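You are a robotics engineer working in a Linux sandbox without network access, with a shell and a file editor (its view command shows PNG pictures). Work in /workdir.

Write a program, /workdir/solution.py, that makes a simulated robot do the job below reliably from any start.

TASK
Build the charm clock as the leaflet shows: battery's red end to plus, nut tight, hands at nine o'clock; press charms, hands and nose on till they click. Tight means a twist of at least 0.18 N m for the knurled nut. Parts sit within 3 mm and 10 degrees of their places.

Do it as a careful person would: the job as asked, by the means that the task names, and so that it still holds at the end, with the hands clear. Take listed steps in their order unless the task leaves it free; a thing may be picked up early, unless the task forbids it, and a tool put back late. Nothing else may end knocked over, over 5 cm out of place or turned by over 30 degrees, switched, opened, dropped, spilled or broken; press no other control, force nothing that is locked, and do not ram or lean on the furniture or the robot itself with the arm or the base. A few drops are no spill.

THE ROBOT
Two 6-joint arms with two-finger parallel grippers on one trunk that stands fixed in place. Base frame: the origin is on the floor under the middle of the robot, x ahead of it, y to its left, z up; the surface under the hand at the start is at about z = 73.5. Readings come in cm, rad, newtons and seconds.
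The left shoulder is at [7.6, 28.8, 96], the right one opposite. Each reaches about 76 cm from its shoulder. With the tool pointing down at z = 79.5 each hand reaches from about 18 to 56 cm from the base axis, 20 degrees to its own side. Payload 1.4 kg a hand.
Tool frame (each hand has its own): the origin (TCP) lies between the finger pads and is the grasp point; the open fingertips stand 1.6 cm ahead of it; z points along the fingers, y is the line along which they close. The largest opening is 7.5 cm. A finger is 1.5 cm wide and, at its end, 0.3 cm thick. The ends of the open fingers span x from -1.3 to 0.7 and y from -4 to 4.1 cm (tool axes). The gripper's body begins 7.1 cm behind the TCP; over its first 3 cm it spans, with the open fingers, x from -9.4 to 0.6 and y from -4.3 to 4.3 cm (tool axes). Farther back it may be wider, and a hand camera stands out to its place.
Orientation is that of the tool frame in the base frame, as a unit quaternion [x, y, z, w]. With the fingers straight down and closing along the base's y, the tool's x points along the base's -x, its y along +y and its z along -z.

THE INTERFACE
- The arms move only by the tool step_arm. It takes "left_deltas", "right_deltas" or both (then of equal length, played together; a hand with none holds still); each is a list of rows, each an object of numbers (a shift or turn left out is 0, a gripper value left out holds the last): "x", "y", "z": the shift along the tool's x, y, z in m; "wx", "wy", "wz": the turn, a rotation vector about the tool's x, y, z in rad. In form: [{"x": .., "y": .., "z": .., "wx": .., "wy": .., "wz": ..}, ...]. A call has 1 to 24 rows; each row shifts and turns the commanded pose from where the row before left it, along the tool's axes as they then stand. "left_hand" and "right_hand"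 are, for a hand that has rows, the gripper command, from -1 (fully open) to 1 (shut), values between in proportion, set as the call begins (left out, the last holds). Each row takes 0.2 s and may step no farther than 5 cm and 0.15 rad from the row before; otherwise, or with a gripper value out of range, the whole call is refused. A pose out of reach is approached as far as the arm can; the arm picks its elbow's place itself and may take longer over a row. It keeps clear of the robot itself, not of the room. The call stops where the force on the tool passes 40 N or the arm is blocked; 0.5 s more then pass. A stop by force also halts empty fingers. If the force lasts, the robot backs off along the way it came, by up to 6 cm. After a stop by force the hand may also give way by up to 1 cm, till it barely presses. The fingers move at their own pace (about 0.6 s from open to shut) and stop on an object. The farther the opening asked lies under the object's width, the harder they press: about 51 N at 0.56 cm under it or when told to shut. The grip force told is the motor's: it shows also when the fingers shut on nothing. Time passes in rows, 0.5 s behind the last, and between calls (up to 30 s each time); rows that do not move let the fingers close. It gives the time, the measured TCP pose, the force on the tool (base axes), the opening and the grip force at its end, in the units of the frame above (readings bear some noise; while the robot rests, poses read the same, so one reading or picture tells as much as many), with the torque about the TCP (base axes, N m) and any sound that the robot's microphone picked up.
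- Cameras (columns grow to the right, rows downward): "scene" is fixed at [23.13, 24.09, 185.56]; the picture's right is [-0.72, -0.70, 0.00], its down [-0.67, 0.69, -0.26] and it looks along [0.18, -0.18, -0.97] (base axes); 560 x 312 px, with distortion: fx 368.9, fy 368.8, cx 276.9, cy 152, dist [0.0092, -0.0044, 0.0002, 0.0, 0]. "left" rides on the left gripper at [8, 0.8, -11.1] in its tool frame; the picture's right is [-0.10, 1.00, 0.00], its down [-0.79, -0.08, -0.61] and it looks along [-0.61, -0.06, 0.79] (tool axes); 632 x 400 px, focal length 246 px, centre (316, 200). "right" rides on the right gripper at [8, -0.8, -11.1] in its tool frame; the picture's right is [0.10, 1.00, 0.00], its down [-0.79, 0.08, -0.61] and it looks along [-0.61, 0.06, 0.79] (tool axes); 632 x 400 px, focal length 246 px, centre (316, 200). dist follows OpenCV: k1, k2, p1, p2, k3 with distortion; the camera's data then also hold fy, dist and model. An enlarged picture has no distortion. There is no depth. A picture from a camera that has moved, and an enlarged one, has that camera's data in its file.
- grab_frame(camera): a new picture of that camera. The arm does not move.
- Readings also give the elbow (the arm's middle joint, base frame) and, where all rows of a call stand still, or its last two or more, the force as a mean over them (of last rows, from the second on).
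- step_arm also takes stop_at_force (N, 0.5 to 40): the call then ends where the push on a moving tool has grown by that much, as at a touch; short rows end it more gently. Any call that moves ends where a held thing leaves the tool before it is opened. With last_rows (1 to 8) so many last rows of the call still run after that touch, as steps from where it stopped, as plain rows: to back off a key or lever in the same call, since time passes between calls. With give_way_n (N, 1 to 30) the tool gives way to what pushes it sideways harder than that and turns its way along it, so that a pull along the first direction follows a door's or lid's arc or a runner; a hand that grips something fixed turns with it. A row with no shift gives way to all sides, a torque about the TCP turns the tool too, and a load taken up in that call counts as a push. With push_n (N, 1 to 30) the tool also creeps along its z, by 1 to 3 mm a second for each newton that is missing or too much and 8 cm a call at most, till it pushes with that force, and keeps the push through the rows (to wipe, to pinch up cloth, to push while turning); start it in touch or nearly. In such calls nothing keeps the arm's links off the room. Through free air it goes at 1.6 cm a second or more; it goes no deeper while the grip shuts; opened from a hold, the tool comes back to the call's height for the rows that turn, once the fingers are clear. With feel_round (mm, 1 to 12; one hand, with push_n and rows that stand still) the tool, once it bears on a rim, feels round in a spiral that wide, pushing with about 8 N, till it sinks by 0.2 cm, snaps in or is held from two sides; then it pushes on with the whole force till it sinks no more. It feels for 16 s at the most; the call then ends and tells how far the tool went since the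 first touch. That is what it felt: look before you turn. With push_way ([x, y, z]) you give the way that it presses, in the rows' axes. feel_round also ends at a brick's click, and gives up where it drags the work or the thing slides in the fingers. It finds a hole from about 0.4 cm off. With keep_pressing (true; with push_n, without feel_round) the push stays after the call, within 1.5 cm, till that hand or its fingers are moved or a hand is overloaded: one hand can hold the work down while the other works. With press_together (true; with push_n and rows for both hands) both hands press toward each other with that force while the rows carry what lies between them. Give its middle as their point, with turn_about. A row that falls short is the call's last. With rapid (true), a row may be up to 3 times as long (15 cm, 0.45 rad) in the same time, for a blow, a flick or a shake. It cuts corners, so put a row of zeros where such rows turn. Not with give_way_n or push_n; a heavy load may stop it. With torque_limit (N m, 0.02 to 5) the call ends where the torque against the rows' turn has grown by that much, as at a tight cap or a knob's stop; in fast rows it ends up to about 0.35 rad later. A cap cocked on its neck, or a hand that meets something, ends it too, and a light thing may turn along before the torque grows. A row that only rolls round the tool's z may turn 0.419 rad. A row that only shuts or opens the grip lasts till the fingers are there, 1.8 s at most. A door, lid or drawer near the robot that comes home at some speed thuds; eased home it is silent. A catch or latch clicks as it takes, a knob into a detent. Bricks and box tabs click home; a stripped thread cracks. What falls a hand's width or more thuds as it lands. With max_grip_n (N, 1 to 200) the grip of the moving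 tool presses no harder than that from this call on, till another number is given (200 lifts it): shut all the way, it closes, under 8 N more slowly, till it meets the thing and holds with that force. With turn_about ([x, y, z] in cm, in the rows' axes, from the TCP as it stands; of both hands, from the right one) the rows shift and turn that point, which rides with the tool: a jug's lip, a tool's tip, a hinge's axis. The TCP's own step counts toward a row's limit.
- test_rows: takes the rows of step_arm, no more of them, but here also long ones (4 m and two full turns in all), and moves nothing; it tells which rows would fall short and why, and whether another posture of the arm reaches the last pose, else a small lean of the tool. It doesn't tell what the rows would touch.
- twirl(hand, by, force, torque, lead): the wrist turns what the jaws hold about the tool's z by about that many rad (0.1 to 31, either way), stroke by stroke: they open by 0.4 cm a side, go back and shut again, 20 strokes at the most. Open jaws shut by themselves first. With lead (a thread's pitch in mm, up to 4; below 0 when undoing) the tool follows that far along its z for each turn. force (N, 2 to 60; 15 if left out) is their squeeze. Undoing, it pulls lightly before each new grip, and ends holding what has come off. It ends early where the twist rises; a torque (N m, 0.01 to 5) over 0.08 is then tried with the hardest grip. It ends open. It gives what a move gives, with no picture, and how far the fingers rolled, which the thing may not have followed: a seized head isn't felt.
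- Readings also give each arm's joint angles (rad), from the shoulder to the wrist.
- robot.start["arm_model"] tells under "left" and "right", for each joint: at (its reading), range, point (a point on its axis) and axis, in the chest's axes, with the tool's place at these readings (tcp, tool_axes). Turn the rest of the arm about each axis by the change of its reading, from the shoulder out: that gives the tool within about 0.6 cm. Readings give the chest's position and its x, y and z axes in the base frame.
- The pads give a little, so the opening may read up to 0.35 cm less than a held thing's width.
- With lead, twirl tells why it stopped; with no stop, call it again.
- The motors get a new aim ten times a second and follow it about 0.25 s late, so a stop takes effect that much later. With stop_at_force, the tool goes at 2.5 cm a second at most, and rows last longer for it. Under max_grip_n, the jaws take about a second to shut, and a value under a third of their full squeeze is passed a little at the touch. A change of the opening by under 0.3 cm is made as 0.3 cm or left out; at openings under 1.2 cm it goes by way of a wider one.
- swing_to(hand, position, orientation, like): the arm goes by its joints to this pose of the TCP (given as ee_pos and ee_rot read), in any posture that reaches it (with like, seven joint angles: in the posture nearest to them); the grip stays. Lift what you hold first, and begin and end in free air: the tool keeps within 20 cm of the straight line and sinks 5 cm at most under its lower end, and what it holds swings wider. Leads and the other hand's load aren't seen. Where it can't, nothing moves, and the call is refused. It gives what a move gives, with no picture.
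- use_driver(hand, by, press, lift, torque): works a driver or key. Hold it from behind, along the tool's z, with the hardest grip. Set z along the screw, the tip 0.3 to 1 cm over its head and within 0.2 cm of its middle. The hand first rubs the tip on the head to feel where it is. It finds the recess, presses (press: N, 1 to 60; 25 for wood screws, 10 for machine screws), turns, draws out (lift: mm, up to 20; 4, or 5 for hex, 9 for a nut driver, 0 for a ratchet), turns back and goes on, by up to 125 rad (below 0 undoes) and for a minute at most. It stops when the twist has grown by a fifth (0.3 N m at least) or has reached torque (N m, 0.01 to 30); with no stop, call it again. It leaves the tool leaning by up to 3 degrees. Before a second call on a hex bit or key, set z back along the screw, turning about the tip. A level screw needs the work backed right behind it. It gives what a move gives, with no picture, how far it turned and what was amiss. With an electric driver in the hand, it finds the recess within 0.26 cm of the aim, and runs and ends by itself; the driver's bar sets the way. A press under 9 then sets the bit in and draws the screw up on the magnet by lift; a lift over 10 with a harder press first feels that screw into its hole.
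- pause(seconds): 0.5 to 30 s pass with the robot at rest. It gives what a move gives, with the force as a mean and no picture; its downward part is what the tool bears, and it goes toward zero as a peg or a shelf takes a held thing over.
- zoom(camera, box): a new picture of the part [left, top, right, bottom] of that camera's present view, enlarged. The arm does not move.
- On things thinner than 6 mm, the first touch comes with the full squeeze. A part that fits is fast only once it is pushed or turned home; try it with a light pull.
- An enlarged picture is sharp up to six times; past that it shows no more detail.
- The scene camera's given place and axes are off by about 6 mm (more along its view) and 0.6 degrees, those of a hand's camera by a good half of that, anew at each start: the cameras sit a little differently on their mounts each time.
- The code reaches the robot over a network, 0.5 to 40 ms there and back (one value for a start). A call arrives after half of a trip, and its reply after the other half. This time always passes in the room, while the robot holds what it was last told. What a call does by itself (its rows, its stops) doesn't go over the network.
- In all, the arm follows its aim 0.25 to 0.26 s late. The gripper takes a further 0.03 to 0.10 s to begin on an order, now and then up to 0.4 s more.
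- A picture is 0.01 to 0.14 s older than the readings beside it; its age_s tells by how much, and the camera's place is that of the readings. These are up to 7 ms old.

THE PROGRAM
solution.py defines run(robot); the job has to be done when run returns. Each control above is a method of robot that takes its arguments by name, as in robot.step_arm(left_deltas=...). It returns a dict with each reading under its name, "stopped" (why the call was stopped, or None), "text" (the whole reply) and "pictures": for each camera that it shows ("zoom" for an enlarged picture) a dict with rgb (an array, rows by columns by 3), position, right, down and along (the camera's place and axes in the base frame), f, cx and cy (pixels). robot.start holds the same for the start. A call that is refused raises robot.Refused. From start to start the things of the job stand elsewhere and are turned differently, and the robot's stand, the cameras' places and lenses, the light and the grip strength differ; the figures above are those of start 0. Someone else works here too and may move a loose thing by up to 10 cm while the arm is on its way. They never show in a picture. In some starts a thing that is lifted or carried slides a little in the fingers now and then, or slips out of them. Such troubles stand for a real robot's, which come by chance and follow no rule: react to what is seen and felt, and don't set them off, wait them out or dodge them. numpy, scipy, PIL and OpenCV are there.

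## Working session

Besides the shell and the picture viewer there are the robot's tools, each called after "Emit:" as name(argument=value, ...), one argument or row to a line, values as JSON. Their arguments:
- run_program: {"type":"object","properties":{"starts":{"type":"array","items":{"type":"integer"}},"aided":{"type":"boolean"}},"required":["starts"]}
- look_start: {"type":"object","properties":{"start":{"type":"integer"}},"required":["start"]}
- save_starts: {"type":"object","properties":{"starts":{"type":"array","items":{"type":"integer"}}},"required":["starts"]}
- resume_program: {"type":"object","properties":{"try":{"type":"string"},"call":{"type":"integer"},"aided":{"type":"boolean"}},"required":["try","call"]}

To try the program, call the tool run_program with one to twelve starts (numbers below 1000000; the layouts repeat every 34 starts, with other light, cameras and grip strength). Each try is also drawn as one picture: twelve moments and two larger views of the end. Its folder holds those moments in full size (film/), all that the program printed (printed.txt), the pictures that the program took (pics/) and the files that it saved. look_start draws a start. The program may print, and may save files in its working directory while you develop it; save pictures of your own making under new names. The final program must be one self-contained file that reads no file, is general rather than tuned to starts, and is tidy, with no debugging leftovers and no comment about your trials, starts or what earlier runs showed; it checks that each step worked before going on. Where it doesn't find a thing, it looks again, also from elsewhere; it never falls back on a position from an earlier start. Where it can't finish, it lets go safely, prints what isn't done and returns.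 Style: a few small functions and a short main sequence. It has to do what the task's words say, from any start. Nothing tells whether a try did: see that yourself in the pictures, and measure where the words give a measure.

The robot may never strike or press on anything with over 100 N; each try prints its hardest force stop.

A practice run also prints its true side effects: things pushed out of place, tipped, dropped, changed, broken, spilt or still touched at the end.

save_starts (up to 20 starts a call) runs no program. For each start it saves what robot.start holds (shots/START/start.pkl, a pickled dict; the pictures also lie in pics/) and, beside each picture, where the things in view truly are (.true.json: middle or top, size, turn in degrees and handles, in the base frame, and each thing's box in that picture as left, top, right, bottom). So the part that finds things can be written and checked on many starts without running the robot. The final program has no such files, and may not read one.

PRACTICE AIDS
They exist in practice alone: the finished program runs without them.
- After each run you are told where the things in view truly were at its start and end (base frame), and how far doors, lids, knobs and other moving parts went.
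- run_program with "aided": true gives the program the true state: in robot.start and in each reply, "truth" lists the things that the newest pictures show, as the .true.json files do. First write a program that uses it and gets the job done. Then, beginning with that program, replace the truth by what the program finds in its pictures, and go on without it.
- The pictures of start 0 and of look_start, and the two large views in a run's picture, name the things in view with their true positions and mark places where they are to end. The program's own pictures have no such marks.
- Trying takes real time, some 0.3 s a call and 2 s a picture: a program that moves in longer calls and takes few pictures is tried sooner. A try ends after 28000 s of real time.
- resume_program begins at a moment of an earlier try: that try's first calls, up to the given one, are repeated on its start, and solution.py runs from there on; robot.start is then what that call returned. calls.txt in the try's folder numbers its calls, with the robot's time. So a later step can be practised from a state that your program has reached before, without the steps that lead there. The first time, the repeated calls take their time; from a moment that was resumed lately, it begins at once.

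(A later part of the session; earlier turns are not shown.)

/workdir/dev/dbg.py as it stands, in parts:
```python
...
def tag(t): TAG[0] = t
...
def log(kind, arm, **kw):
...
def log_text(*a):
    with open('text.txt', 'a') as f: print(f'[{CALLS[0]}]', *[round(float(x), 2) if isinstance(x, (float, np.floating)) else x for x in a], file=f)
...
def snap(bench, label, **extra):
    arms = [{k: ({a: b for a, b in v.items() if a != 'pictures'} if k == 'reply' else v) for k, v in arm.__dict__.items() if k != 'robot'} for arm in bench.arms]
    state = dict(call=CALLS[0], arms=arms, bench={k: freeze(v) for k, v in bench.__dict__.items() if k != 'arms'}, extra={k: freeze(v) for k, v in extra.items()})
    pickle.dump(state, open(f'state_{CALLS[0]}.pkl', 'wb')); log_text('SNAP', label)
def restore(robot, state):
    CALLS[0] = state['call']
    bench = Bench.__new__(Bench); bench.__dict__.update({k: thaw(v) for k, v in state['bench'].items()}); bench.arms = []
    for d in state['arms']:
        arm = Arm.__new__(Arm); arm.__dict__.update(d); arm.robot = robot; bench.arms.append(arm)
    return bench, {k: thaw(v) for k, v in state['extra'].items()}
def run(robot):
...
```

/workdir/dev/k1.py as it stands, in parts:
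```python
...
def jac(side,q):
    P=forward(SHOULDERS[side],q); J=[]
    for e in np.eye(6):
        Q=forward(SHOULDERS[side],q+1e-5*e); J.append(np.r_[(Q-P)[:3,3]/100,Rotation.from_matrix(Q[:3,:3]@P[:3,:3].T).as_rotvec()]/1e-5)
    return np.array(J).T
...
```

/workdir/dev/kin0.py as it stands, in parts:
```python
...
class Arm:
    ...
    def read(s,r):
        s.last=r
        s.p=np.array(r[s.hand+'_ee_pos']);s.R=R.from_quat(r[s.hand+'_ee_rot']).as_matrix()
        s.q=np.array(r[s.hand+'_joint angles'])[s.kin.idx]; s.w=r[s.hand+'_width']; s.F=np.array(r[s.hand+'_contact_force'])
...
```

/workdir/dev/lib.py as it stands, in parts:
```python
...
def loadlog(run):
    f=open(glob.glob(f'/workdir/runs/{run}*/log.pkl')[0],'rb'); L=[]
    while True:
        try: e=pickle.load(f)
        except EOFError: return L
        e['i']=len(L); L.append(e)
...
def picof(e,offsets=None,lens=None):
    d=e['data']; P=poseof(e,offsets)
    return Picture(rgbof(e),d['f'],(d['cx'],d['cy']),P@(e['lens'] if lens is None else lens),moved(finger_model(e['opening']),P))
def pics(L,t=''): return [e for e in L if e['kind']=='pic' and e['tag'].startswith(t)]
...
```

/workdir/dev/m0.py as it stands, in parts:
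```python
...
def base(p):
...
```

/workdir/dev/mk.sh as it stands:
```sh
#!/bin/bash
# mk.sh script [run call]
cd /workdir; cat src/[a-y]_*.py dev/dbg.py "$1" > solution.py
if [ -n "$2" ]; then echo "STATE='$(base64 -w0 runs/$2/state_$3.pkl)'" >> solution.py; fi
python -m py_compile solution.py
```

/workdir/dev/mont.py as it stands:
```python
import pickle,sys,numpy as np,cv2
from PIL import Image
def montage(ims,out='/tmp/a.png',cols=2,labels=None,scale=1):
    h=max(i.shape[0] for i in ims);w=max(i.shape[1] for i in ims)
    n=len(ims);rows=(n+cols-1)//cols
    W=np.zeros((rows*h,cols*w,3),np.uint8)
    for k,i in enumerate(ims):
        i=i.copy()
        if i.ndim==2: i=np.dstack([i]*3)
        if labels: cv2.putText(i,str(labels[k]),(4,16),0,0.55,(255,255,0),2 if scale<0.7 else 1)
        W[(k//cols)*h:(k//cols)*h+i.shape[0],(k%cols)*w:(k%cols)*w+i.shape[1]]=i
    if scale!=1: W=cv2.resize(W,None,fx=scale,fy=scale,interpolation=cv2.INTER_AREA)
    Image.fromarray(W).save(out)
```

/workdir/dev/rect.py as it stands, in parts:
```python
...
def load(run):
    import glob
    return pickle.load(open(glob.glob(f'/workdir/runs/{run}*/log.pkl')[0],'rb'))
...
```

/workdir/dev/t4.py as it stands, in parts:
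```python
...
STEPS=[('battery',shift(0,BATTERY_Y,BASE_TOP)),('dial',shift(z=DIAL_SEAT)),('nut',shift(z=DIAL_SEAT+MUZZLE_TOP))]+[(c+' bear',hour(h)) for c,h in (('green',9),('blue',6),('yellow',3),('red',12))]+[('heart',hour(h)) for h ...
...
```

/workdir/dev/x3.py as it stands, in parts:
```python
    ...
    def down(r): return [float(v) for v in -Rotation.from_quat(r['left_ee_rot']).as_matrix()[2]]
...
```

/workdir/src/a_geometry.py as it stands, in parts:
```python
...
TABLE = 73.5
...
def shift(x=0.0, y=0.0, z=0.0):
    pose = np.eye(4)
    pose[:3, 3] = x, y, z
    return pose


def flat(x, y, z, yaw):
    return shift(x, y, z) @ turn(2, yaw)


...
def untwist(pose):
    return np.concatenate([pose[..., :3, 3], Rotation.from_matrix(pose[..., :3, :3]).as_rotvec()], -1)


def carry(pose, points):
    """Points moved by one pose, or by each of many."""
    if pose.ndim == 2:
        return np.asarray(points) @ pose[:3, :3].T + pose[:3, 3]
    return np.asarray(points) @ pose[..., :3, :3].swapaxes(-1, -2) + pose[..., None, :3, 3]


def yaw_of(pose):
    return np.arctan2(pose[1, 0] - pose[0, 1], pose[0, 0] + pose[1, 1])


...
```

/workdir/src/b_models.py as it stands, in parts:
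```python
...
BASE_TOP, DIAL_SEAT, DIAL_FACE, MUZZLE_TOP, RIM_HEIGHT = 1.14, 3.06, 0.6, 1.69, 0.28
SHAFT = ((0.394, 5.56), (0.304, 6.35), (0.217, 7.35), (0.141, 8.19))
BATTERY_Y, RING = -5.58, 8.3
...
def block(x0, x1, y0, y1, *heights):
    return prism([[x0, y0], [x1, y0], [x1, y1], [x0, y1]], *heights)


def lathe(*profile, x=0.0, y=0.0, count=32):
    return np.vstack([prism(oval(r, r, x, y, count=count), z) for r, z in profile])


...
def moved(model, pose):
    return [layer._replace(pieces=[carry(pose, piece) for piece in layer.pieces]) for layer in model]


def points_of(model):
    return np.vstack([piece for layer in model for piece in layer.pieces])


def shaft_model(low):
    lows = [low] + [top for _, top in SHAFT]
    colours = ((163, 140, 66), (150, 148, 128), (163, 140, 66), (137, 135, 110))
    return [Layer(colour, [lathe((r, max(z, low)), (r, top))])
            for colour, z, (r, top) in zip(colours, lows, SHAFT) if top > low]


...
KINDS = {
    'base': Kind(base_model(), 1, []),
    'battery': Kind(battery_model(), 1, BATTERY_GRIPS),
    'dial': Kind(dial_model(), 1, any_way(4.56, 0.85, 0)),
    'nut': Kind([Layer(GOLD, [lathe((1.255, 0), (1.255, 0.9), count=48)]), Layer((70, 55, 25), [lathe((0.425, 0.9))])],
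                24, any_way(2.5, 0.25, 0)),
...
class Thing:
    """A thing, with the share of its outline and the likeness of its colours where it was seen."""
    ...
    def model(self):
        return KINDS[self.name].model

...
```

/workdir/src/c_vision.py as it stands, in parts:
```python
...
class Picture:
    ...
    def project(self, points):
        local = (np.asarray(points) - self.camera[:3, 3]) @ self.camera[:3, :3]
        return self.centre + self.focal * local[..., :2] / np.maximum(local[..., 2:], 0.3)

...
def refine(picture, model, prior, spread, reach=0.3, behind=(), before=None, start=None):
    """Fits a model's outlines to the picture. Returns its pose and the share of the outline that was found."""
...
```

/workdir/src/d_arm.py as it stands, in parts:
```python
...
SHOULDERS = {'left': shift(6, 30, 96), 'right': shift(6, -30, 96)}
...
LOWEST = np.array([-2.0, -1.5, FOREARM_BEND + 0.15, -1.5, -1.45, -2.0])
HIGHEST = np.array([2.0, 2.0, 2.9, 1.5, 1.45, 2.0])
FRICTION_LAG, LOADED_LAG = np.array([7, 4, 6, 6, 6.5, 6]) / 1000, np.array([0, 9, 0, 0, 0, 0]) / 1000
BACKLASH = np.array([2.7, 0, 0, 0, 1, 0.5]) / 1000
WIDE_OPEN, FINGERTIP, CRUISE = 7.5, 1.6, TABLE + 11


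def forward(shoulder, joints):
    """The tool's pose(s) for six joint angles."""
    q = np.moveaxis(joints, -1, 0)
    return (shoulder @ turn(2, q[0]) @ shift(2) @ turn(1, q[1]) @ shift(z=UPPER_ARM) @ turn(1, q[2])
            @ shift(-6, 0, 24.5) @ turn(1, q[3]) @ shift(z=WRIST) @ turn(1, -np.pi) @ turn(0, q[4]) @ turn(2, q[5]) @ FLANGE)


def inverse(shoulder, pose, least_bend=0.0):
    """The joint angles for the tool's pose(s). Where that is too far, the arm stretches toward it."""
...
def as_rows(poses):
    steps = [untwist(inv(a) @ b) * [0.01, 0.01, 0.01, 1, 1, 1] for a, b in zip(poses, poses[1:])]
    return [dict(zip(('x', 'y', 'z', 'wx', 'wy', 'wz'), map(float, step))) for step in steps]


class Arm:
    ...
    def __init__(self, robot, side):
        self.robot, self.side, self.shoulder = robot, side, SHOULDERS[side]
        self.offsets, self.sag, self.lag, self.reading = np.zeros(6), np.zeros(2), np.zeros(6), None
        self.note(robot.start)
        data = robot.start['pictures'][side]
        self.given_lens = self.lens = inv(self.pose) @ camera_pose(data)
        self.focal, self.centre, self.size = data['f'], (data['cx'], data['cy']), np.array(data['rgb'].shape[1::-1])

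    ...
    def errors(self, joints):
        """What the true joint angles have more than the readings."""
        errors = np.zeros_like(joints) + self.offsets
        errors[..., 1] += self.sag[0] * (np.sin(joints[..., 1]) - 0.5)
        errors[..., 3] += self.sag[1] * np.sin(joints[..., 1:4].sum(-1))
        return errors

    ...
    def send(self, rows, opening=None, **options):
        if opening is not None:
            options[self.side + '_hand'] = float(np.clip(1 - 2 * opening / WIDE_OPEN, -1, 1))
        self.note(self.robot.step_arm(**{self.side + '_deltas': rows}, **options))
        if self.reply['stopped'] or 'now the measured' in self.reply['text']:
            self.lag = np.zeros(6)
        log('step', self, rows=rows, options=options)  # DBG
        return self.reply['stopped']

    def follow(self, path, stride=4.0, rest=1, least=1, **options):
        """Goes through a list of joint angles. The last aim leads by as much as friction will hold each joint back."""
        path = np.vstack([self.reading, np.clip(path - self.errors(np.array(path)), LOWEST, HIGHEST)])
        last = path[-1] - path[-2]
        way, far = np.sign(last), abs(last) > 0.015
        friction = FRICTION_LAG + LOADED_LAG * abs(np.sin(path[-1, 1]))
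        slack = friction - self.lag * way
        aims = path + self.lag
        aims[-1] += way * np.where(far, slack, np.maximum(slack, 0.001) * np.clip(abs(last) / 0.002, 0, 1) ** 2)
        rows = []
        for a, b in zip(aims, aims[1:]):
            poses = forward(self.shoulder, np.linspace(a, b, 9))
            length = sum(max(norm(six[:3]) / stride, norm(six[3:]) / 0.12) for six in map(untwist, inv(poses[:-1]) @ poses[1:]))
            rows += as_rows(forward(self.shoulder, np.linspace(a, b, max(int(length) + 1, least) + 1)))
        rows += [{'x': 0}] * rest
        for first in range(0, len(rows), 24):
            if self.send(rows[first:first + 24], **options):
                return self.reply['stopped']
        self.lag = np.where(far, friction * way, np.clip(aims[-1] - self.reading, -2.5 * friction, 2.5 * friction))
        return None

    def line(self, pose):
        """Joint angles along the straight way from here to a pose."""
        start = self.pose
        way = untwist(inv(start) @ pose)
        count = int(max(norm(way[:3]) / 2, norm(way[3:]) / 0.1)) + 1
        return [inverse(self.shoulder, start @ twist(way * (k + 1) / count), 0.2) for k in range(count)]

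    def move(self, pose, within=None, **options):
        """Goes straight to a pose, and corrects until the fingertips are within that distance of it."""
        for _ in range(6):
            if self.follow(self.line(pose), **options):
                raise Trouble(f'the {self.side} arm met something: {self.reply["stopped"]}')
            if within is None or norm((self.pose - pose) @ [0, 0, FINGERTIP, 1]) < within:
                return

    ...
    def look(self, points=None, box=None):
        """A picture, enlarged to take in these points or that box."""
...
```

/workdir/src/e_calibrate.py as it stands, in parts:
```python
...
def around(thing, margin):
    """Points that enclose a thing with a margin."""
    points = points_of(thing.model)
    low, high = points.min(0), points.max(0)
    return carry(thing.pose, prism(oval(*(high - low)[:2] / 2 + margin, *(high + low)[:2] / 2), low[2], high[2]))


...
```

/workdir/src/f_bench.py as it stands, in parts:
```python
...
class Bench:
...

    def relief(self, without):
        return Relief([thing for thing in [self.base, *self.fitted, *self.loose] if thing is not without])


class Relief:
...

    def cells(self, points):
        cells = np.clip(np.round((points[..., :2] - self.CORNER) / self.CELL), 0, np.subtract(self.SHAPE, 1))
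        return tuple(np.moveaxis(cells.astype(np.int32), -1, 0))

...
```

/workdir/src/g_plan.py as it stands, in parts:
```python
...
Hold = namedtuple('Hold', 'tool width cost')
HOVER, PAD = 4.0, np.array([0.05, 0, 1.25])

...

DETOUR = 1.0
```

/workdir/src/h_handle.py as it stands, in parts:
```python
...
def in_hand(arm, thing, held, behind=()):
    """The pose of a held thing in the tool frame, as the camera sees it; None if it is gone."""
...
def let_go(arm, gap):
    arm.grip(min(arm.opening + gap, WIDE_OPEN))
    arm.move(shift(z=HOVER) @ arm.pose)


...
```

```bash
cd /workdir/dev; cat > k2.py <<'E'
from k1 import *
R=pickle.load(open('/workdir/runs/019_start2/R.pkl','rb'))
np.set_printoptions(precision=1)
def q(r):
    P=shift(*r[2]); P[:3,:3]=Rotation.from_quat(r[3]).as_matrix(); return inverse(SHOULDERS['left'],P)
q0=q(R[0]); J=jac('left',q0)[:3]
print(J*100)
for a,b in zip(R,R[1:]):
    if b[0]=='centre': print(); continue
    j=int(b[0][-1]); d=(b[2]-a[2])/100; s=d@J[:,j]/(J[:,j]@J[:,j]); tot=(b[2]-R[0][2])/100@J[:,j]/(J[:,j]@J[:,j])
    print(b[0],'cmd %6.1f step %6.1f moved %6.1f lag %6.1f'%((b[1]-R[0][1])[j]*1000,(b[1]-a[1])[j]*1000,s*1000,(b[1]-R[0][1])[j]*1000-tot*1000),'resid mm %.1f'%(norm(d-s*J[:,j])*1000))
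E
python k2.py
```

```text
[[ 22.9  -9.4 -23.7 -20.7   8.7  -2.1]
 [ 37.8   5.7  14.5  12.6  14.2  -3.9]
 [  0.  -42.2 -21.9   3.1   0.2  -0.1]]
ramp4 cmd    2.0 step    2.0 moved    1.5 lag    0.5 resid mm 1.3
ramp4 cmd    4.0 step    2.0 moved    2.8 lag   -0.3 resid mm 0.2
ramp4 cmd    6.0 step    2.0 moved   -0.5 lag    2.2 resid mm 0.1
ramp4 cmd    8.0 step    2.0 moved    1.3 lag    2.9 resid mm 0.0
ramp4 cmd   10.0 step    2.0 moved   -0.3 lag    5.1 resid mm 0.5
ramp4 cmd   12.0 step    2.0 moved    0.5 lag    6.6 resid mm 0.1
ramp4 cmd   14.0 step    2.0 moved   -0.0 lag    8.6 resid mm 0.1
ramp4 cmd   16.0 step    2.0 moved    2.1 lag    8.5 resid mm 1.0
ramp4 cmd   18.0 step    2.0 moved    0.8 lag    9.7 resid mm 0.1
ramp4 cmd   20.0 step    2.0 moved    2.7 lag    9.0 resid mm 0.0
ramp4 cmd   22.0 step    2.0 moved    5.8 lag    5.3 resid mm 0.4
ramp4 cmd   24.0 step    2.0 moved    1.3 lag    5.9 resid mm 0.0
ramp4 cmd   26.0 step    2.0 moved    0.4 lag    7.5 resid mm 0.3
ramp4 cmd   28.0 step    2.0 moved    1.1 lag    8.5 resid mm 0.5
ramp4 cmd   26.0 step   -2.0 moved   -1.3 lag    7.8 resid mm 0.0
ramp4 cmd   24.0 step   -2.0 moved    0.0 lag    5.8 resid mm 0.0
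ramp4 cmd   22.0 step   -2.0 moved   -2.7 lag    6.5 resid mm 0.0
ramp4 cmd   20.0 step   -2.0 moved   -0.3 lag    4.8 resid mm 0.1
ramp4 cmd   18.0 step   -2.0 moved   -0.2 lag    3.0 resid mm 0.1
ramp4 cmd   16.0 step   -2.0 moved    0.0 lag    1.0 resid mm 0.0
ramp4 cmd   14.0 step   -2.0 moved   -0.3 lag   -0.7 resid mm 0.1
ramp4 cmd   12.0 step   -2.0 moved   -2.0 lag   -0.7 resid mm 0.3
ramp4 cmd   10.0 step   -2.0 moved   -1.5 lag   -1.2 resid mm 0.2
ramp4 cmd    8.0 step   -2.0 moved    0.0 lag   -3.2 resid mm 0.0
ramp4 cmd    6.0 step   -2.0 moved    0.0 lag   -5.2 resid mm 0.0
ramp4 cmd    4.0 step   -2.0 moved   -0.0 lag   -7.2 resid mm 0.1
ramp4 cmd    2.0 step   -2.0 moved   -3.5 lag   -5.7 resid mm 0.0
ramp4 cmd    0.0 step   -2.0 moved    0.0 lag   -7.7 resid mm 0.0
ramp4 cmd   -2.0 step   -2.0 moved   -0.3 lag   -9.4 resid mm 0.1
ramp4 cmd   -4.0 step   -2.0 moved   -9.7 lag   -1.7 resid mm 0.3
ramp4 cmd   -6.0 step   -2.0 moved    0.3 lag   -4.0 resid mm 0.1
ramp4 cmd   -8.0 step   -2.0 moved    0.0 lag   -6.0 resid mm 0.0
ramp4 cmd  -10.0 step   -2.0 moved   -3.0 lag   -5.0 resid mm 0.1
ramp4 cmd  -12.0 step   -2.0 moved   -0.5 lag   -6.5 resid mm 0.1
ramp4 cmd   -8.0 step    4.0 moved    0.0 lag   -2.5 resid mm 0.0
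ramp4 cmd   -4.0 step    4.0 moved    3.0 lag   -1.5 resid mm 0.1
ramp4 cmd   -0.0 step    4.0 moved   -0.3 lag    2.8 resid mm 0.1
ramp4 cmd    4.0 step    4.0 moved    3.0 lag    3.9 resid mm 0.0
ramp4 cmd    8.0 step    4.0 moved    0.5 lag    7.3 resid mm 0.1
ramp4 cmd   12.0 step    4.0 moved    5.5 lag    5.9 resid mm 0.2
rand4 cmd    9.5 step   -2.5 moved    0.0 lag    3.3 resid mm 0.0
rand4 cmd   -5.2 step  -14.7 moved   -3.8 lag   -7.5 resid mm 0.1
rand4 cmd  -14.4 step   -9.2 moved   -9.6 lag   -7.1 resid mm 0.3
rand4 cmd  -15.3 step   -1.0 moved    0.0 lag   -8.1 resid mm 0.0
rand4 cmd   16.5 step   31.9 moved   21.9 lag    1.9 resid mm 0.9
rand4 cmd   20.5 step    4.0 moved    1.5 lag    4.4 resid mm 0.2
rand4 cmd    8.3 step  -12.2 moved   -3.9 lag   -3.9 resid mm 0.6
rand4 cmd   13.2 step    4.9 moved   -0.0 lag    1.0 resid mm 0.1
rand4 cmd    5.7 step   -7.4 moved   -0.2 lag   -6.2 resid mm 1.3
rand4 cmd   21.4 step   15.7 moved    5.0 lag    4.4 resid mm 0.7
rand4 cmd   16.6 step   -4.8 moved    0.0 lag   -0.4 resid mm 0.0
rand4 cmd  -15.9 step  -32.5 moved  -26.1 lag   -6.8 resid mm 0.2
rand4 cmd   18.3 step   34.2 moved   22.1 lag    5.3 resid mm 0.2
rand4 cmd  -14.7 step  -33.0 moved  -20.8 lag   -6.9 resid mm 0.5
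rand4 cmd   13.2 step   27.8 moved   16.9 lag    4.1 resid mm 0.2
rand4 cmd   -9.0 step  -22.2 moved  -12.8 lag   -5.3 resid mm 0.4
rand4 cmd   18.5 step   27.5 moved   12.2 lag   10.1 resid mm 0.6
rand4 cmd    5.7 step  -12.9 moved    2.8 lag   -5.6 resid mm 0.2
rand4 cmd   -4.0 step   -9.7 moved   -5.7 lag   -9.6 resid mm 0.2
rand4 cmd    0.9 step    4.9 moved    2.0 lag   -6.6 resid mm 0.2
rand4 cmd  -14.9 step  -15.8 moved  -12.5 lag   -9.9 resid mm 0.5
rand4 cmd  -11.0 step    3.8 moved    2.7 lag   -8.7 resid mm 0.1
rand4 cmd   10.8 step   21.9 moved    7.0 lag    6.1 resid mm 0.1
rand4 cmd    9.9 step   -0.9 moved    0.8 lag    4.4 resid mm 0.0

ramp3 cmd    2.0 step    2.0 moved   -0.3 lag    5.3 resid mm 0.3
ramp3 cmd    4.0 step    2.0 moved    0.6 lag    6.8 resid mm 0.0
ramp3 cmd    6.0 step    2.0 moved   12.7 lag   -4.0 resid mm 2.7
ramp3 cmd    8.0 step    2.0 moved   -1.1 lag   -0.8 resid mm 0.3
ramp3 cmd   10.0 step    2.0 moved   -0.3 lag    1.5 resid mm 0.1
ramp3 cmd   12.0 step    2.0 moved    4.7 lag   -1.2 resid mm 0.2
ramp3 cmd   14.0 step    2.0 moved   -0.2 lag    1.0 resid mm 0.1
ramp3 cmd   16.0 step    2.0 moved    0.1 lag    2.9 resid mm 0.2
ramp3 cmd   18.0 step    2.0 moved    0.0 lag    4.9 resid mm 0.0
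ramp3 cmd   20.0 step    2.0 moved    3.9 lag    3.0 resid mm 0.4
ramp3 cmd   22.0 step    2.0 moved   -0.5 lag    5.5 resid mm 0.2
ramp3 cmd   24.0 step    2.0 moved    0.8 lag    6.8 resid mm 0.1
ramp3 cmd   26.0 step    2.0 moved    8.0 lag    0.7 resid mm 1.3
ramp3 cmd   28.0 step    2.0 moved   -0.1 lag    2.9 resid mm 0.8
ramp3 cmd   26.0 step   -2.0 moved    0.0 lag    0.9 resid mm 0.0
ramp3 cmd   24.0 step   -2.0 moved    0.5 lag   -1.6 resid mm 0.6
ramp3 cmd   22.0 step   -2.0 moved   -4.9 lag    1.3 resid mm 0.7
ramp3 cmd   20.0 step   -2.0 moved    1.9 lag   -2.6 resid mm 0.1
ramp3 cmd   18.0 step   -2.0 moved    0.0 lag   -4.6 resid mm 0.0
ramp3 cmd   16.0 step   -2.0 moved    0.8 lag   -7.3 resid mm 0.3
ramp3 cmd   14.0 step   -2.0 moved   -2.7 lag   -6.7 resid mm 0.5
ramp3 cmd   12.0 step   -2.0 moved    0.3 lag   -9.0 resid mm 0.1
ramp3 cmd   10.0 step   -2.0 moved   -0.0 lag  -11.0 resid mm 0.2
ramp3 cmd    8.0 step   -2.0 moved  -12.9 lag   -0.1 resid mm 0.6
ramp3 cmd    6.0 step   -2.0 moved    0.3 lag   -2.4 resid mm 0.3
ramp3 cmd    4.0 step   -2.0 moved    0.3 lag   -4.7 resid mm 0.1
ramp3 cmd    2.0 step   -2.0 moved    0.1 lag   -6.7 resid mm 0.1
ramp3 cmd    0.0 step   -2.0 moved   -0.5 lag   -8.2 resid mm 0.1
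ramp3 cmd   -2.0 step   -2.0 moved   -5.0 lag   -5.2 resid mm 1.2
ramp3 cmd   -4.0 step   -2.0 moved   -1.1 lag   -6.1 resid mm 0.2
ramp3 cmd   -6.0 step   -2.0 moved    0.1 lag   -8.1 resid mm 0.1
ramp3 cmd   -8.0 step   -2.0 moved    0.0 lag  -10.1 resid mm 0.0
ramp3 cmd  -10.0 step   -2.0 moved  -15.2 lag    3.1 resid mm 0.8
ramp3 cmd  -12.0 step   -2.0 moved    0.5 lag    0.6 resid mm 0.1
ramp3 cmd   -8.0 step    4.0 moved    0.3 lag    4.3 resid mm 0.2
ramp3 cmd   -4.0 step    4.0 moved    8.6 lag   -0.3 resid mm 0.8
ramp3 cmd    0.0 step    4.0 moved   -0.6 lag    4.3 resid mm 0.2
ramp3 cmd    4.0 step    4.0 moved    9.6 lag   -1.3 resid mm 0.4
ramp3 cmd    8.0 step    4.0 moved   -1.1 lag    3.9 resid mm 0.3
ramp3 cmd   12.0 step    4.0 moved    6.7 lag    1.1 resid mm 0.2
rand3 cmd    8.6 step   -3.4 moved    0.0 lag   -2.3 resid mm 0.0
rand3 cmd   -0.7 step   -9.3 moved   -5.2 lag   -6.4 resid mm 0.3
rand3 cmd   23.9 step   24.5 moved   10.1 lag    8.0 resid mm 0.5
rand3 cmd   23.2 step   -0.7 moved    0.0 lag    7.4 resid mm 0.0
rand3 cmd   11.4 step  -11.8 moved   -3.5 lag   -0.9 resid mm 1.3
rand3 cmd   10.0 step   -1.4 moved    0.7 lag   -3.0 resid mm 0.3
rand3 cmd   11.5 step    1.5 moved   -0.2 lag   -1.2 resid mm 0.1
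rand3 cmd   -0.4 step  -12.0 moved   -5.4 lag   -7.8 resid mm 0.7
rand3 cmd  -10.6 step  -10.2 moved   -7.6 lag  -10.4 resid mm 0.6
rand3 cmd   12.9 step   23.5 moved    5.7 lag    7.3 resid mm 0.8
rand3 cmd    5.0 step   -7.8 moved    0.4 lag   -0.9 resid mm 0.2
rand3 cmd   -3.6 step   -8.6 moved   -2.9 lag   -6.7 resid mm 0.4
rand3 cmd    3.4 step    7.0 moved   -0.1 lag    0.4 resid mm 0.5
rand3 cmd   19.6 step   16.1 moved   16.5 lag    0.1 resid mm 0.6
rand3 cmd   21.4 step    1.8 moved    0.0 lag    1.8 resid mm 0.0
rand3 cmd   -1.7 step  -23.0 moved  -14.0 lag   -7.2 resid mm 0.4
rand3 cmd    6.9 step    8.5 moved   -1.1 lag    2.5 resid mm 0.3
rand3 cmd   -3.1 step  -10.0 moved   -2.9 lag   -4.6 resid mm 0.8
rand3 cmd    7.8 step   10.9 moved    0.5 lag    5.7 resid mm 0.3
rand3 cmd   -2.5 step  -10.3 moved   -3.5 lag   -1.0 resid mm 0.4
rand3 cmd   -0.3 step    2.1 moved    0.7 lag    0.4 resid mm 0.1
rand3 cmd   19.6 step   19.9 moved   11.3 lag    9.0 resid mm 0.5
rand3 cmd   -6.9 step  -26.5 moved   -8.3 lag   -9.1 resid mm 0.3
rand3 cmd    8.9 step   15.8 moved   -0.2 lag    6.9 resid mm 0.2

ramp1 cmd    4.0 step    4.0 moved    0.7 lag    3.5 resid mm 0.1
ramp1 cmd    8.0 step    4.0 moved    0.7 lag    6.8 resid mm 0.8
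ramp1 cmd   12.0 step    4.0 moved    0.7 lag   10.2 resid mm 0.4
ramp1 cmd   16.0 step    4.0 moved    2.6 lag   11.6 resid mm 0.7
ramp1 cmd   20.0 step    4.0 moved    0.8 lag   14.8 resid mm 0.5
ramp1 cmd   24.0 step    4.0 moved    3.5 lag   15.3 resid mm 0.3
ramp1 cmd   28.0 step    4.0 moved    5.2 lag   14.1 resid mm 0.4
ramp1 cmd   32.0 step    4.0 moved   11.3 lag    6.9 resid mm 0.5
ramp1 cmd   36.0 step    4.0 moved    0.4 lag   10.5 resid mm 0.2
ramp1 cmd   40.0 step    4.0 moved    4.5 lag   10.1 resid mm 0.3
ramp1 cmd   44.0 step    4.0 moved    2.8 lag   11.2 resid mm 0.4
ramp1 cmd   48.0 step    4.0 moved    7.5 lag    7.7 resid mm 0.4
ramp1 cmd   52.0 step    4.0 moved    0.3 lag   11.4 resid mm 0.4
ramp1 cmd   56.0 step    4.0 moved    4.7 lag   10.7 resid mm 0.1
ramp1 cmd   52.0 step   -4.0 moved    0.7 lag    6.0 resid mm 1.3
ramp1 cmd   48.0 step   -4.0 moved   -1.1 lag    3.1 resid mm 1.1
ramp1 cmd   44.0 step   -4.0 moved    0.3 lag   -1.2 resid mm 0.6
ramp1 cmd   40.0 step   -4.0 moved   -0.4 lag   -4.8 resid mm 1.0
ramp1 cmd   36.0 step   -4.0 moved   -0.1 lag   -8.7 resid mm 0.2
ramp1 cmd   32.0 step   -4.0 moved   -1.4 lag  -11.2 resid mm 0.4
ramp1 cmd   28.0 step   -4.0 moved    0.6 lag  -15.8 resid mm 0.5
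ramp1 cmd   24.0 step   -4.0 moved   -5.3 lag  -14.5 resid mm 1.0
ramp1 cmd   20.0 step   -4.0 moved    0.2 lag  -18.6 resid mm 1.1
ramp1 cmd   16.0 step   -4.0 moved   -4.7 lag  -18.0 resid mm 0.7
ramp1 cmd   12.0 step   -4.0 moved   -0.2 lag  -21.8 resid mm 0.1
ramp1 cmd    8.0 step   -4.0 moved   -4.7 lag  -21.1 resid mm 0.2
ramp1 cmd    4.0 step   -4.0 moved   -3.9 lag  -21.2 resid mm 0.4
ramp1 cmd    0.0 step   -4.0 moved   -0.3 lag  -24.9 resid mm 0.3
ramp1 cmd   -4.0 step   -4.0 moved   -7.4 lag  -21.5 resid mm 0.6
ramp1 cmd   -8.0 step   -4.0 moved  -12.5 lag  -12.9 resid mm 0.5
ramp1 cmd  -12.0 step   -4.0 moved   -2.7 lag  -14.3 resid mm 0.8
ramp1 cmd  -16.0 step   -4.0 moved    0.1 lag  -18.4 resid mm 0.6
ramp1 cmd  -20.0 step   -4.0 moved   -7.8 lag  -14.6 resid mm 0.9
ramp1 cmd  -24.0 step   -4.0 moved    0.1 lag  -18.7 resid mm 0.6
ramp1 cmd  -16.0 step    8.0 moved   -0.7 lag  -10.0 resid mm 1.2
ramp1 cmd   -8.0 step    8.0 moved    1.3 lag   -3.3 resid mm 1.0
ramp1 cmd    0.0 step    8.0 moved    0.6 lag    4.1 resid mm 0.4
ramp1 cmd    8.0 step    8.0 moved    0.5 lag   11.6 resid mm 0.1
ramp1 cmd   16.0 step    8.0 moved    6.6 lag   12.9 resid mm 0.3
ramp1 cmd   24.0 step    8.0 moved    6.0 lag   14.9 resid mm 0.4
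rand1 cmd  -17.0 step  -41.0 moved   -3.4 lag  -22.6 resid mm 0.7
rand1 cmd   28.0 step   44.9 moved    4.2 lag   18.1 resid mm 0.6
rand1 cmd   25.2 step   -2.7 moved   -0.1 lag   15.5 resid mm 0.3
rand1 cmd   -7.6 step  -32.9 moved   -3.7 lag  -13.7 resid mm 0.3
rand1 cmd   30.6 step   38.2 moved    3.4 lag   21.1 resid mm 0.2
rand1 cmd  -18.5 step  -49.1 moved   -3.7 lag  -24.2 resid mm 0.7
rand1 cmd   -1.8 step   16.7 moved    0.8 lag   -8.3 resid mm 0.9
rand1 cmd  -13.0 step  -11.2 moved   -1.1 lag  -18.4 resid mm 0.2
rand1 cmd    5.0 step   18.0 moved    1.4 lag   -1.7 resid mm 0.2
rand1 cmd   25.8 step   20.8 moved    2.9 lag   16.1 resid mm 0.1
rand1 cmd   -8.2 step  -33.9 moved   -4.2 lag  -13.6 resid mm 0.5
rand1 cmd  -18.9 step  -10.7 moved   -3.7 lag  -20.6 resid mm 0.3
rand1 cmd    2.3 step   21.2 moved    1.8 lag   -1.3 resid mm 0.2
rand1 cmd  -10.1 step  -12.4 moved   -1.6 lag  -12.0 resid mm 0.8
rand1 cmd  -16.6 step   -6.5 moved    0.8 lag  -19.3 resid mm 1.5
rand1 cmd   12.8 step   29.4 moved    2.2 lag    7.8 resid mm 0.6
rand1 cmd   -4.1 step  -16.9 moved   -3.6 lag   -5.5 resid mm 0.8
rand1 cmd   18.3 step   22.4 moved    4.9 lag   12.0 resid mm 0.7
rand1 cmd  -10.0 step  -28.3 moved   -2.4 lag  -13.9 resid mm 0.1
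rand1 cmd   34.5 step   44.6 moved    8.6 lag   22.0 resid mm 0.4
rand1 cmd   -0.1 step  -34.6 moved   -2.6 lag  -10.0 resid mm 0.6
rand1 cmd  -15.7 step  -15.6 moved  -10.4 lag  -15.2 resid mm 0.1
rand1 cmd   15.7 step   31.4 moved    2.2 lag   14.0 resid mm 0.5
rand1 cmd   33.6 step   17.9 moved   19.5 lag   12.4 resid mm 0.4
```

```bash
cd /workdir/dev; cat > r1.py <<'E'
from lib import *
from t4 import STEPS
L=loadlog('018_start2')
st=pickle.load(open('/workdir/runs/018_start2/state_330.pkl','rb'))
dial=Thing(*st['bench']['fitted'][-1][1:])
ims=[]
for e in pics(L):
    if e['call'] not in (194,329): continue
    pic=picof(e); pose,share=refine(pic,dial.model,dial.pose,(0.5,0.5,0.3,0.02,0.02,0.1),0.8)
    print(share,untwist(inv(dial.pose)@pose))
    S=45; g=np.arange(-11*S,11*S)/S+0.5/S; X,Y=np.meshgrid(g,-g)
    P=carry(pose,np.dstack([X,Y,X*0+DIAL_FACE+RIM_HEIGHT]).reshape(-1,3)); uv=(pic.project(P)-0.5).reshape(*X.shape,2).astype(np.float32)
    im=cv2.remap(pic.rgb,uv,None,cv2.INTER_CUBIC)
    for n,g in STEPS[3:15]:
        m=np.zeros(X.shape,np.uint8)
        for pc in KINDS[n].model[0].pieces:
            q=carry(g,pc)[:,:2]*[1,-1]; cv2.fillConvexPoly(m,cv2.convexHull(np.round(((q+11)*S-0.5)*16).astype(np.int32)),1,shift=4)
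        im[(m-cv2.erode(m,np.ones((3,3),np.uint8)))>0]=(0,0,255)
    ims.append(im)
cv2.imwrite('/tmp/a.png',np.hstack(ims)[...,::-1])
E
python r1.py
```

```text
0.8143628835678101 [ 0.3  -0.39  0.05  0.    0.    0.  ]
0.8297022581100464 [-0.    0.02 -0.02  0.    0.    0.  ]
```

View /tmp/a.png

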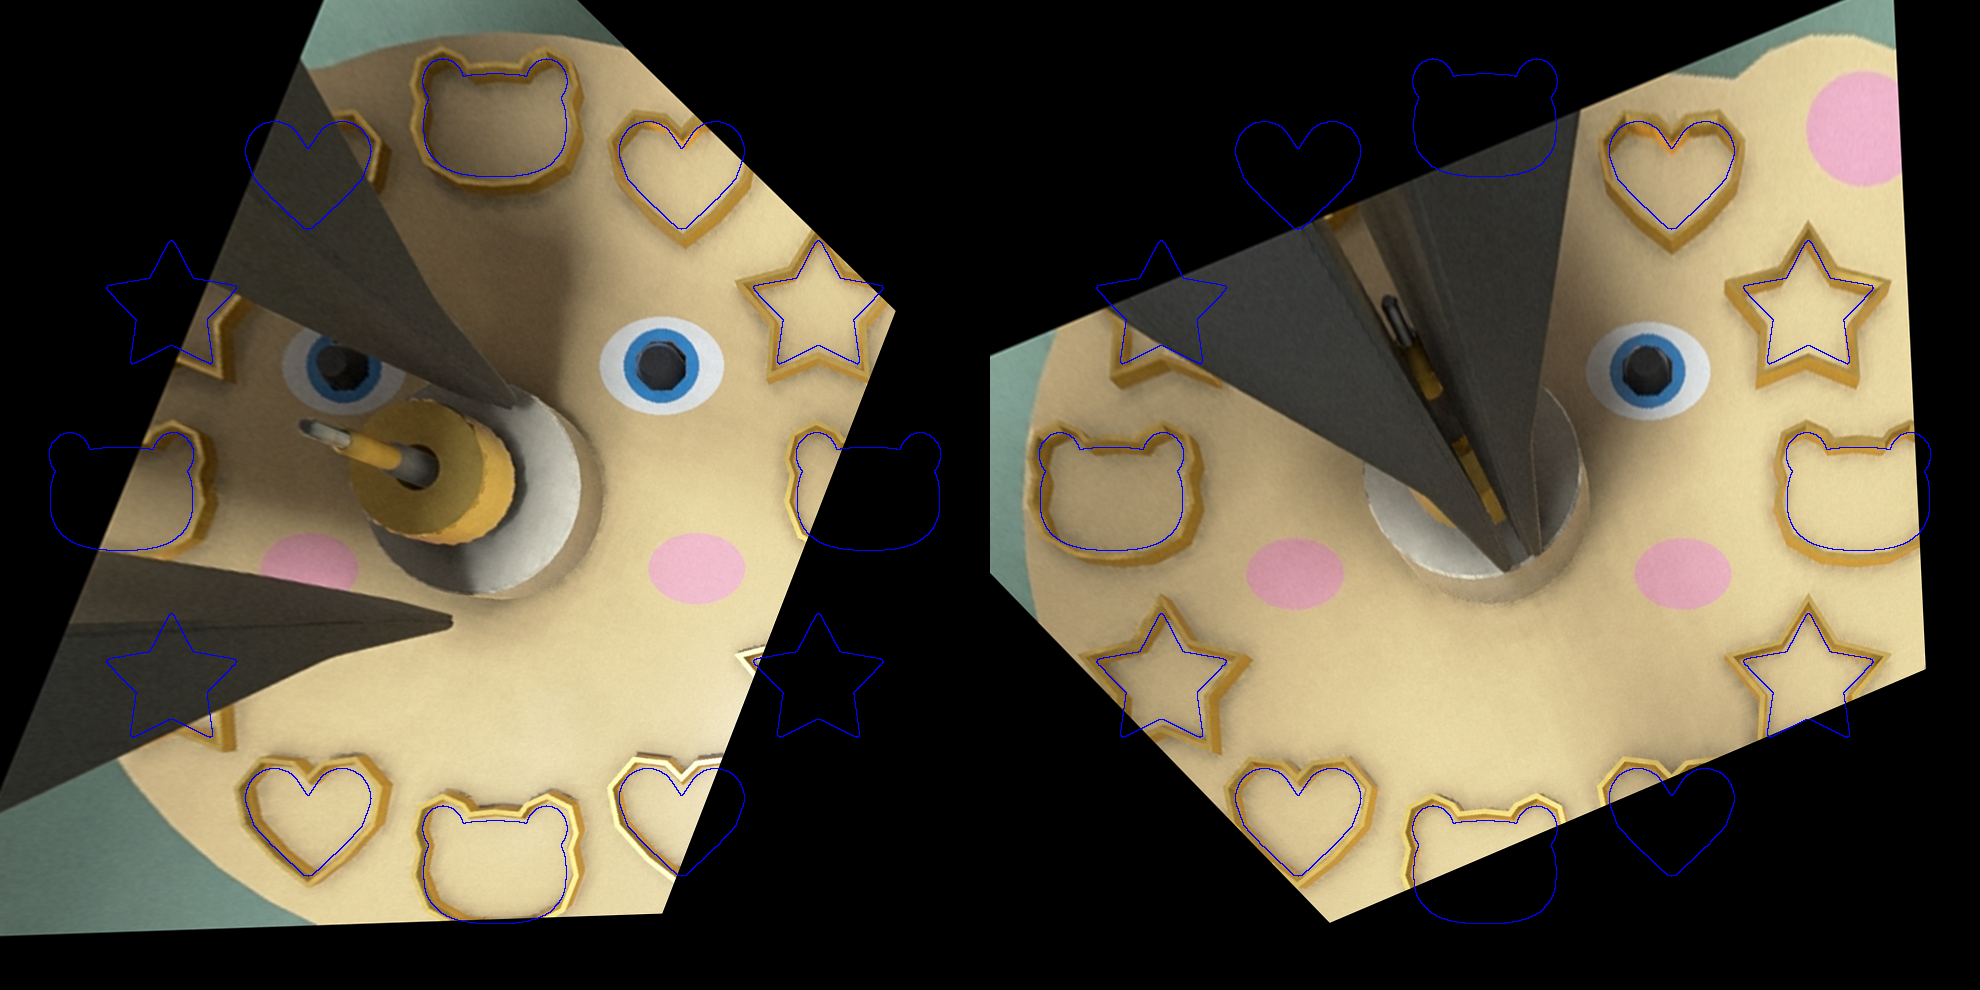

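```bash
cd /workdir; python - <<'E'
import re
p='src/d_arm.py'; s=open(p).read()
s=s.replace("""BACKLASH = np.array([2.7, 0, 0, 0, 1, 0.5]) / 1000
""","""BACKLASH = np.array([2.7, 0, 0, 0, 1, 0.5]) / 1000
STIFFNESS = np.array([80, 80, 80, 10, 10, 10]) * 100
""")
s=s.replace("""self.offsets, self.sag, self.lag, self.reading = np.zeros(6), np.zeros(2), np.zeros(6), None
""","""self.offsets, self.sag, self.reading = np.zeros(6), np.zeros(2), None
        self.lag = self.load = np.zeros(6)
""")
s=s.replace("""            self.lag = np.zeros(6)
        log('step'""","""            self.lag = self.load = np.zeros(6)
        log('step'""")
old=s[s.index("    def follow("):s.index("    def line(")]
new='''    def give(self, joints, push):
        """How far the aims must lie past these angles for the soft joints to press the fingers straight down."""
        steps = forward(self.shoulder, joints + 1e-4 * np.eye(6)) - forward(self.shoulder, joints)
        return -push * (steps @ np.r_[PAD, 1])[:, 2] / 1e-4 / STIFFNESS

    def follow(self, path, push=None, stride=4.0, rest=1, least=1, **options):
        """Goes through a list of joint angles. The last aim leads by as much as friction will hold each joint back.

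        With push (N, 0 too) the hand expects to bear on something, and presses down with that force.
        """
        path = np.vstack([self.reading, np.clip(path - self.errors(np.array(path)), LOWEST, HIGHEST)])
        last = path[-1] - path[-2]
        way, far = np.sign(last), abs(last) > 0.015
        friction = FRICTION_LAG + LOADED_LAG * abs(np.sin(path[-1, 1]))
        slack = friction - self.lag * way
        loads = [self.load] + [self.give(joints, push or 0) for joints in path[1:]]
        aims = path + self.lag + loads
        aims[-1] += way * np.where(far, slack, np.maximum(slack, 0.001) * np.clip(abs(last) / 0.002, 0, 1) ** 2)
        rows = []
        for a, b in zip(aims, aims[1:]):
            poses = forward(self.shoulder, np.linspace(a, b, 9))
            length = sum(max(norm(six[:3]) / stride, norm(six[3:]) / 0.12) for six in map(untwist, inv(poses[:-1]) @ poses[1:]))
            rows += as_rows(forward(self.shoulder, np.linspace(a, b, max(int(length) + 1, least) + 1)))
        rows += [{'x': 0}] * rest
        for first in range(0, len(rows), 24):
            if self.send(rows[first:first + 24], **options):
                return self.reply['stopped']
        self.load, self.lag = loads[-1], aims[-1] - loads[-1] - self.reading
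        if push is None:
            self.lag = np.where(far, friction * way, np.clip(self.lag, -2.5 * friction, 2.5 * friction))
        return None

    def press(self, push):
        """Presses down with a force from where the hand is. Tells whether something clicked."""
        self.follow([self.joints], push, stride=0.8, rest=2)
        return bool(self.reply.get('heard'))

'''
s=s.replace(old,new)
s=s.replace("WIDE_OPEN, FINGERTIP, CRUISE = 7.5, 1.6, TABLE + 11","WIDE_OPEN, FINGERTIP, CRUISE, PAD = 7.5, 1.6, TABLE + 11, np.array([0.05, 0, 1.25])")
open(p,'w').write(s)
p='src/g_plan.py'; s=open(p).read()
s=s.replace("HOVER, PAD = 4.0, np.array([0.05, 0, 1.25])","HOVER, DETOUR = 4.0, 1.0").replace("\nDETOUR = 1.0\n\n\n","\n")
open(p,'w').write(s)
p='src/f_bench.py'; s=open(p).read()
old=s[s.index("    def relief("):s.index("    def cells(")]
new='''    def clock(self):
        """A model of the clock as far as it is built. What may sit a little off its place is not traced."""
        names = [thing.name for thing in self.fitted]
        layers = [] if 'dial' in names else list(self.base.model)
        for thing in self.fitted[names.index('dial') if 'dial' in names else 0:]:
            layers += [layer._replace(traced=layer.traced and thing.name == 'dial') for layer in thing.layers]
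        stacked = [points_of(thing.layers)[:, 2].max() for thing in self.fitted if not thing.pose[:2, 3].any()]
        return layers + (shaft_model(max(stacked)) if stacked else [])

    def locate(self, arm, before=(), reach=0.6):
        """Corrects the clock's pose from where the hand is, as the base may slide. Tells whether it was seen."""
        tag('clock')  # DBG
        picture = arm.look(around(self.base, 1.5))
        prior = flat(*self.base.pose[:2, 3], TABLE, yaw_of(self.base.pose))
        pose, share = refine(picture, self.clock(), prior, (0.6, 0.6, 0.25, 0.01, 0.01, 0.06), reach,
                             before=[*before, *picture.fingers], start=self.base.pose)
        log_text('clock', share, untwist(inv(self.base.pose) @ pose) * [1, 1, 1, 57.3, 57.3, 57.3], 'z', pose[2, 3] - TABLE)  # DBG
        if share > 0.5:
            self.base.pose = pose
        return share > 0.5

    def relief(self, without):
        lying = [layer for thing in self.loose if thing is not without for layer in thing.layers]
        return Relief(moved(self.clock(), self.base.pose) + lying)


class Relief:
    """A map of how high things stand, the robot's own plate among them."""
    CELL, CORNER, SHAPE = 0.2, np.array([0, -80]), (450, 800)

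    def __init__(self, layers):
        self.heights = np.full(self.SHAPE, TABLE, np.float32)
        pieces = [piece for layer in layers for piece in layer.pieces]
        for piece in sorted(pieces + [block(0, 17, -44, 44, 87)], key=lambda piece: piece[:, 2].max()):
            cv2.fillConvexPoly(self.heights, cv2.convexHull(np.array(self.cells(piece)[::-1]).T.copy()), float(piece[:, 2].max()))
        self.heights = cv2.dilate(self.heights, np.ones((3, 3), np.uint8))

'''
s=s.replace(old,new); open(p,'w').write(s)
p='dev/dbg.py'; s=open(p).read()
s=s.replace("arm.__dict__.update(d); arm.robot = robot;","arm.load = np.zeros(6); arm.__dict__.update(d); arm.robot = robot;")
s=s.replace("    return bench, {k: thaw","""    for t in bench.fitted:
        if t.pose[2, 3] > 50: t.pose = [s.place for s in STEPS if s.name == t.name][0]
    return bench, {k: thaw""")
open(p,'w').write(s)
E
cat > src/i_fit.py <<'E'
# ---------------------------------------------------------------- fitting the parts

# A step: the part, its place on the base, how far above that it may first touch and where it rests unpressed,
# and the force that makes it click.
Step = namedtuple('Step', 'name place entry rest press')


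def charm(name, hour):
    angle = hour * np.pi / 6
    return Step(name, shift(RING * np.sin(angle), RING * np.cos(angle), DIAL_SEAT + DIAL_FACE), RIM_HEIGHT, 0, 25)


def on_shaft(name, height, rest, press, yaw=0.0):
    return Step(name, flat(0, 0, height, yaw), SHAFT[-1][1] - height, rest, press)


STEPS = [Step('battery', shift(0, BATTERY_Y, BASE_TOP), 0.9, 0.45, 20),
         on_shaft('dial', DIAL_SEAT, 0, 0), on_shaft('nut', DIAL_SEAT + MUZZLE_TOP, 0.5, 0),
         charm('green bear', 9), charm('blue bear', 6), charm('yellow bear', 3), charm('red bear', 12),
         *[charm('heart', hour) for hour in (11, 1, 5, 7)], *[charm('star', hour) for hour in (10, 2, 4, 8)],
         on_shaft('hour hand', SHAFT[0][1], 0, 25, np.pi / 2), on_shaft('minute hand', SHAFT[1][1], 0, 25),
         on_shaft('nose', SHAFT[2][1], 0, 25)]


E
cat > dev/x7.py <<'E'
def main(bench,extra):
    thing,held,goal=extra['thing'],extra['held'],extra['goal']; arm=[a for a in bench.arms if a.side==extra['side']][0]
    step=STEPS[1]; rng=np.random.default_rng(0)
    def off(): return untwist(inv(goal)@arm.pose@held)*[10,10,10,57.3,57.3,57.3]
    def rep(l): log_text(l,off(),'F',arm.reply[arm.side+'_contact_force'],arm.reply['time'])
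    def at(h,o=(0,0)): return goal@shift(*o,h)@inv(held)
    rep('start')
    arm.move(at(step.entry+1.0))
    bench.locate(arm,thing.layers); goal=bench.base.pose@step.place
    held=in_hand(arm,thing,held,moved(bench.clock(),bench.base.pose))
    arm.move(at(step.entry+0.4),least=4); rep('near')
    for k in range(50):
        before=off()[2]/10
        arm.follow(arm.line(at(max(before-0.7,-0.3))),0,least=5); rep('down')
        after=off()[2]/10
        if after<0.2: break
        if before-after<0.3:
            tag('block'); arm.look(carry(arm.pose@held,lathe((1,1.7),(1,5))))
            arm.follow(arm.line(at(after+0.4)),0,least=2); rep('   up')
    arm.press(5); rep('press')
    arm.press(0); rep('release')
    tag('in'); arm.look()
    let_go(arm,1.5)
    bench.loose=[t for t in bench.loose if t.name!='dial']; bench.fitted.append(Thing('dial',step.place))
    bench.locate(arm)
    snap(bench,'dial in')
E
dev/mk.sh dev/x7.py 012_start2 132; grep -n "" runs/012_start2/text.txt | tail -22 | cut -c1-220; cat runs/013_start2/text.txt | cut -c1-260
```

```text
142:[114] felt [-0.   -0.07 -0.04 -0.74  0.31  0.13] F [0.3, -0.4, 2.6] w 1.26
143:[116]    >> left joints allow a turn about the tool's z of: [1.047, -3.142]
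144:[117]    >> left joints allow a turn about the tool's z of: [1.047, -3.142]
145:[118] SNAP battery in
146:[118] route dial 0.02 left final pitch 0.0 cost 0.01 width 4.56
147:[119]    >> left joints allow a turn about the tool's z of: [2.967, -1.222]
148:[120]    >> left joints allow a turn about the tool's z of: [3.665, -0.524]
149:[121] hover dial 0.92 0.38 [ 0.07 -0.04 -0.2 ] -0.11 z -0.21
150:[122]    >> left joints allow a turn about the tool's z of: [3.665, -0.524]
151:[123]    >> left joints allow a turn about the tool's z of: [3.665, -0.524]
152:[124]    >> left joints allow a turn about the tool's z of: [3.665, -0.524]
153:[125]    >> left joints allow a turn about the tool's z of: [3.665, -0.524]
154:[125] at part [0.04 0.08 0.09] dz -0.09
155:[127]    >> left joints allow a turn about the tool's z of: [3.665, -0.524]
156:[127] gripped 4.52 4.56
157:[128]    >> left joints allow a turn about the tool's z of: [3.665, -0.524]
158:[129] held dial 0.93 [ 0.03  0.   -0.05  0.1  -0.12  0.  ] 4.52
159:[130]    >> left joints allow a turn about the tool's z of: [1.571, -2.443]
160:[131]    >> left joints allow a turn about the tool's z of: [1.396, -2.793]
161:[131] above [-0.04  0.2   6.12  0.61  0.17 -0.04] F [0.1, -0.4, -0.8] w 4.52
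162:[132] held dial 0.93 [-0.    0.   -0.   -0.02  0.02  0.01] 4.52
163:[132] SNAP dial above
[138] near [ 0.01 -0.    5.27 -0.12  0.14  0.07] F [0.3, -0.2, -2.1] T [-0.01, 0.01, -0.01] w 4.52 t 221.9
[139]    >> the left tool went since the first touch: [0.01, 0.04, 0.0]
[139] felt [ 0.15  0.39  4.46  1.18 -0.41 -0.02] F [0.7, -1.4, 9.2] T [0.02, 0.16, 0.0] w 4.52 t 240.0
[140]    >> the left tool went since the first touch: [0.03, 0.04, 0.01]
[140] felt [ 0.1   0.39  4.45  1.73 -0.82  0.33] F [-1.5, -0.5, 7.5] T [-0.02, 0.12, -0.02] w 4.52 t 256.7
[141]    >> the left tool went since the first touch: [0.02, 0.04, 0.0]
[141] felt [ 0.08  0.43  4.47  1.95 -1.29 -0.03] F [0.1, -2.9, 10.4] T [-0.01, 0.18, -0.01] w 4.52 t 273.4
[142]    >> the left tool went since the first touch: [0.02, 0.05, 0.0]
[142] felt [ 0.04  0.42  4.44  1.86 -1.23  0.08] F [-2.2, -0.7, 8.1] T [0.01, 0.1, 0.01] w 4.52 t 290.1
[143]    >> the left tool went since the first touch: [0.01, 0.04, 0.0]
[143] felt [ 0.    0.39  4.41  1.95 -1.29 -0.03] F [-3.8, 0.5, 6.4] T [0.01, 0.12, -0.01] w 4.52 t 306.8
[144]    >> the left tool went since the first touch: [0.02, 0.04, 0.0]
[144] felt [-0.01  0.41  4.45  2.04 -1.36  0.06] F [0.5, -1.0, 8.0] T [0.01, 0.15, -0.01] w 4.52 t 323.6
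[148] dial 0.06 [-0.05  0.03 -0.18 -0.23  0.24  0.12]
[148] SNAP dial in
[148] route nut 2.14 right [38. 20.] pitch 48.0 cost 1.86 width 2.5
[151] hover nut 0.86 0.53 [ 0.15  0.14 -0.26] -0.5 z -0.3
[156] at part [0.02 0.06 0.07] dz -0.06
[158] gripped 2.35 2.5
[160] held nut 0.73 [ 0.11  0.08 -0.11  0.28  0.52  0.55] 2.35
[162] put [ 0.09 -0.15 -0.18] [-0.6, -0.6, 0.3]
[164] route nut 0.02 left final pitch 0.0 cost 0.01 width 2.5
[168] hover nut 0.9 0.36 [-0.01 -0.39 -0.11] 1.68 z -0.11
[175] at part [ 0.13 -0.1   0.03] dz -0.03
[177] gripped 2.41 2.5
[179] held nut 0.75 [-0.04  0.02 -0.04  0.04 -0.15  1.46] 2.41
[180] above [-0.23  0.42  5.03  0.66 -0.62  1.07] F [0.0, -0.2, 0.0] T [0.03, 0.01, 0.0] w 2.41 t 378.3
[181] SNAP nut above
[188]    >> the left tool went since the first touch: [-0.05, 0.23, -2.45] | stopped in row 3 (left hand): it sank and bears again, or is held from two sides; the commanded pose is now the measured one
[188] felt [-0.08  0.14  0.47  0.33  1.32  0.26] F [0.7, -0.4, 0.7] T [-0.1, 0.02, 0.01] w 2.41 t 395.0
[189] SNAP nut on
```

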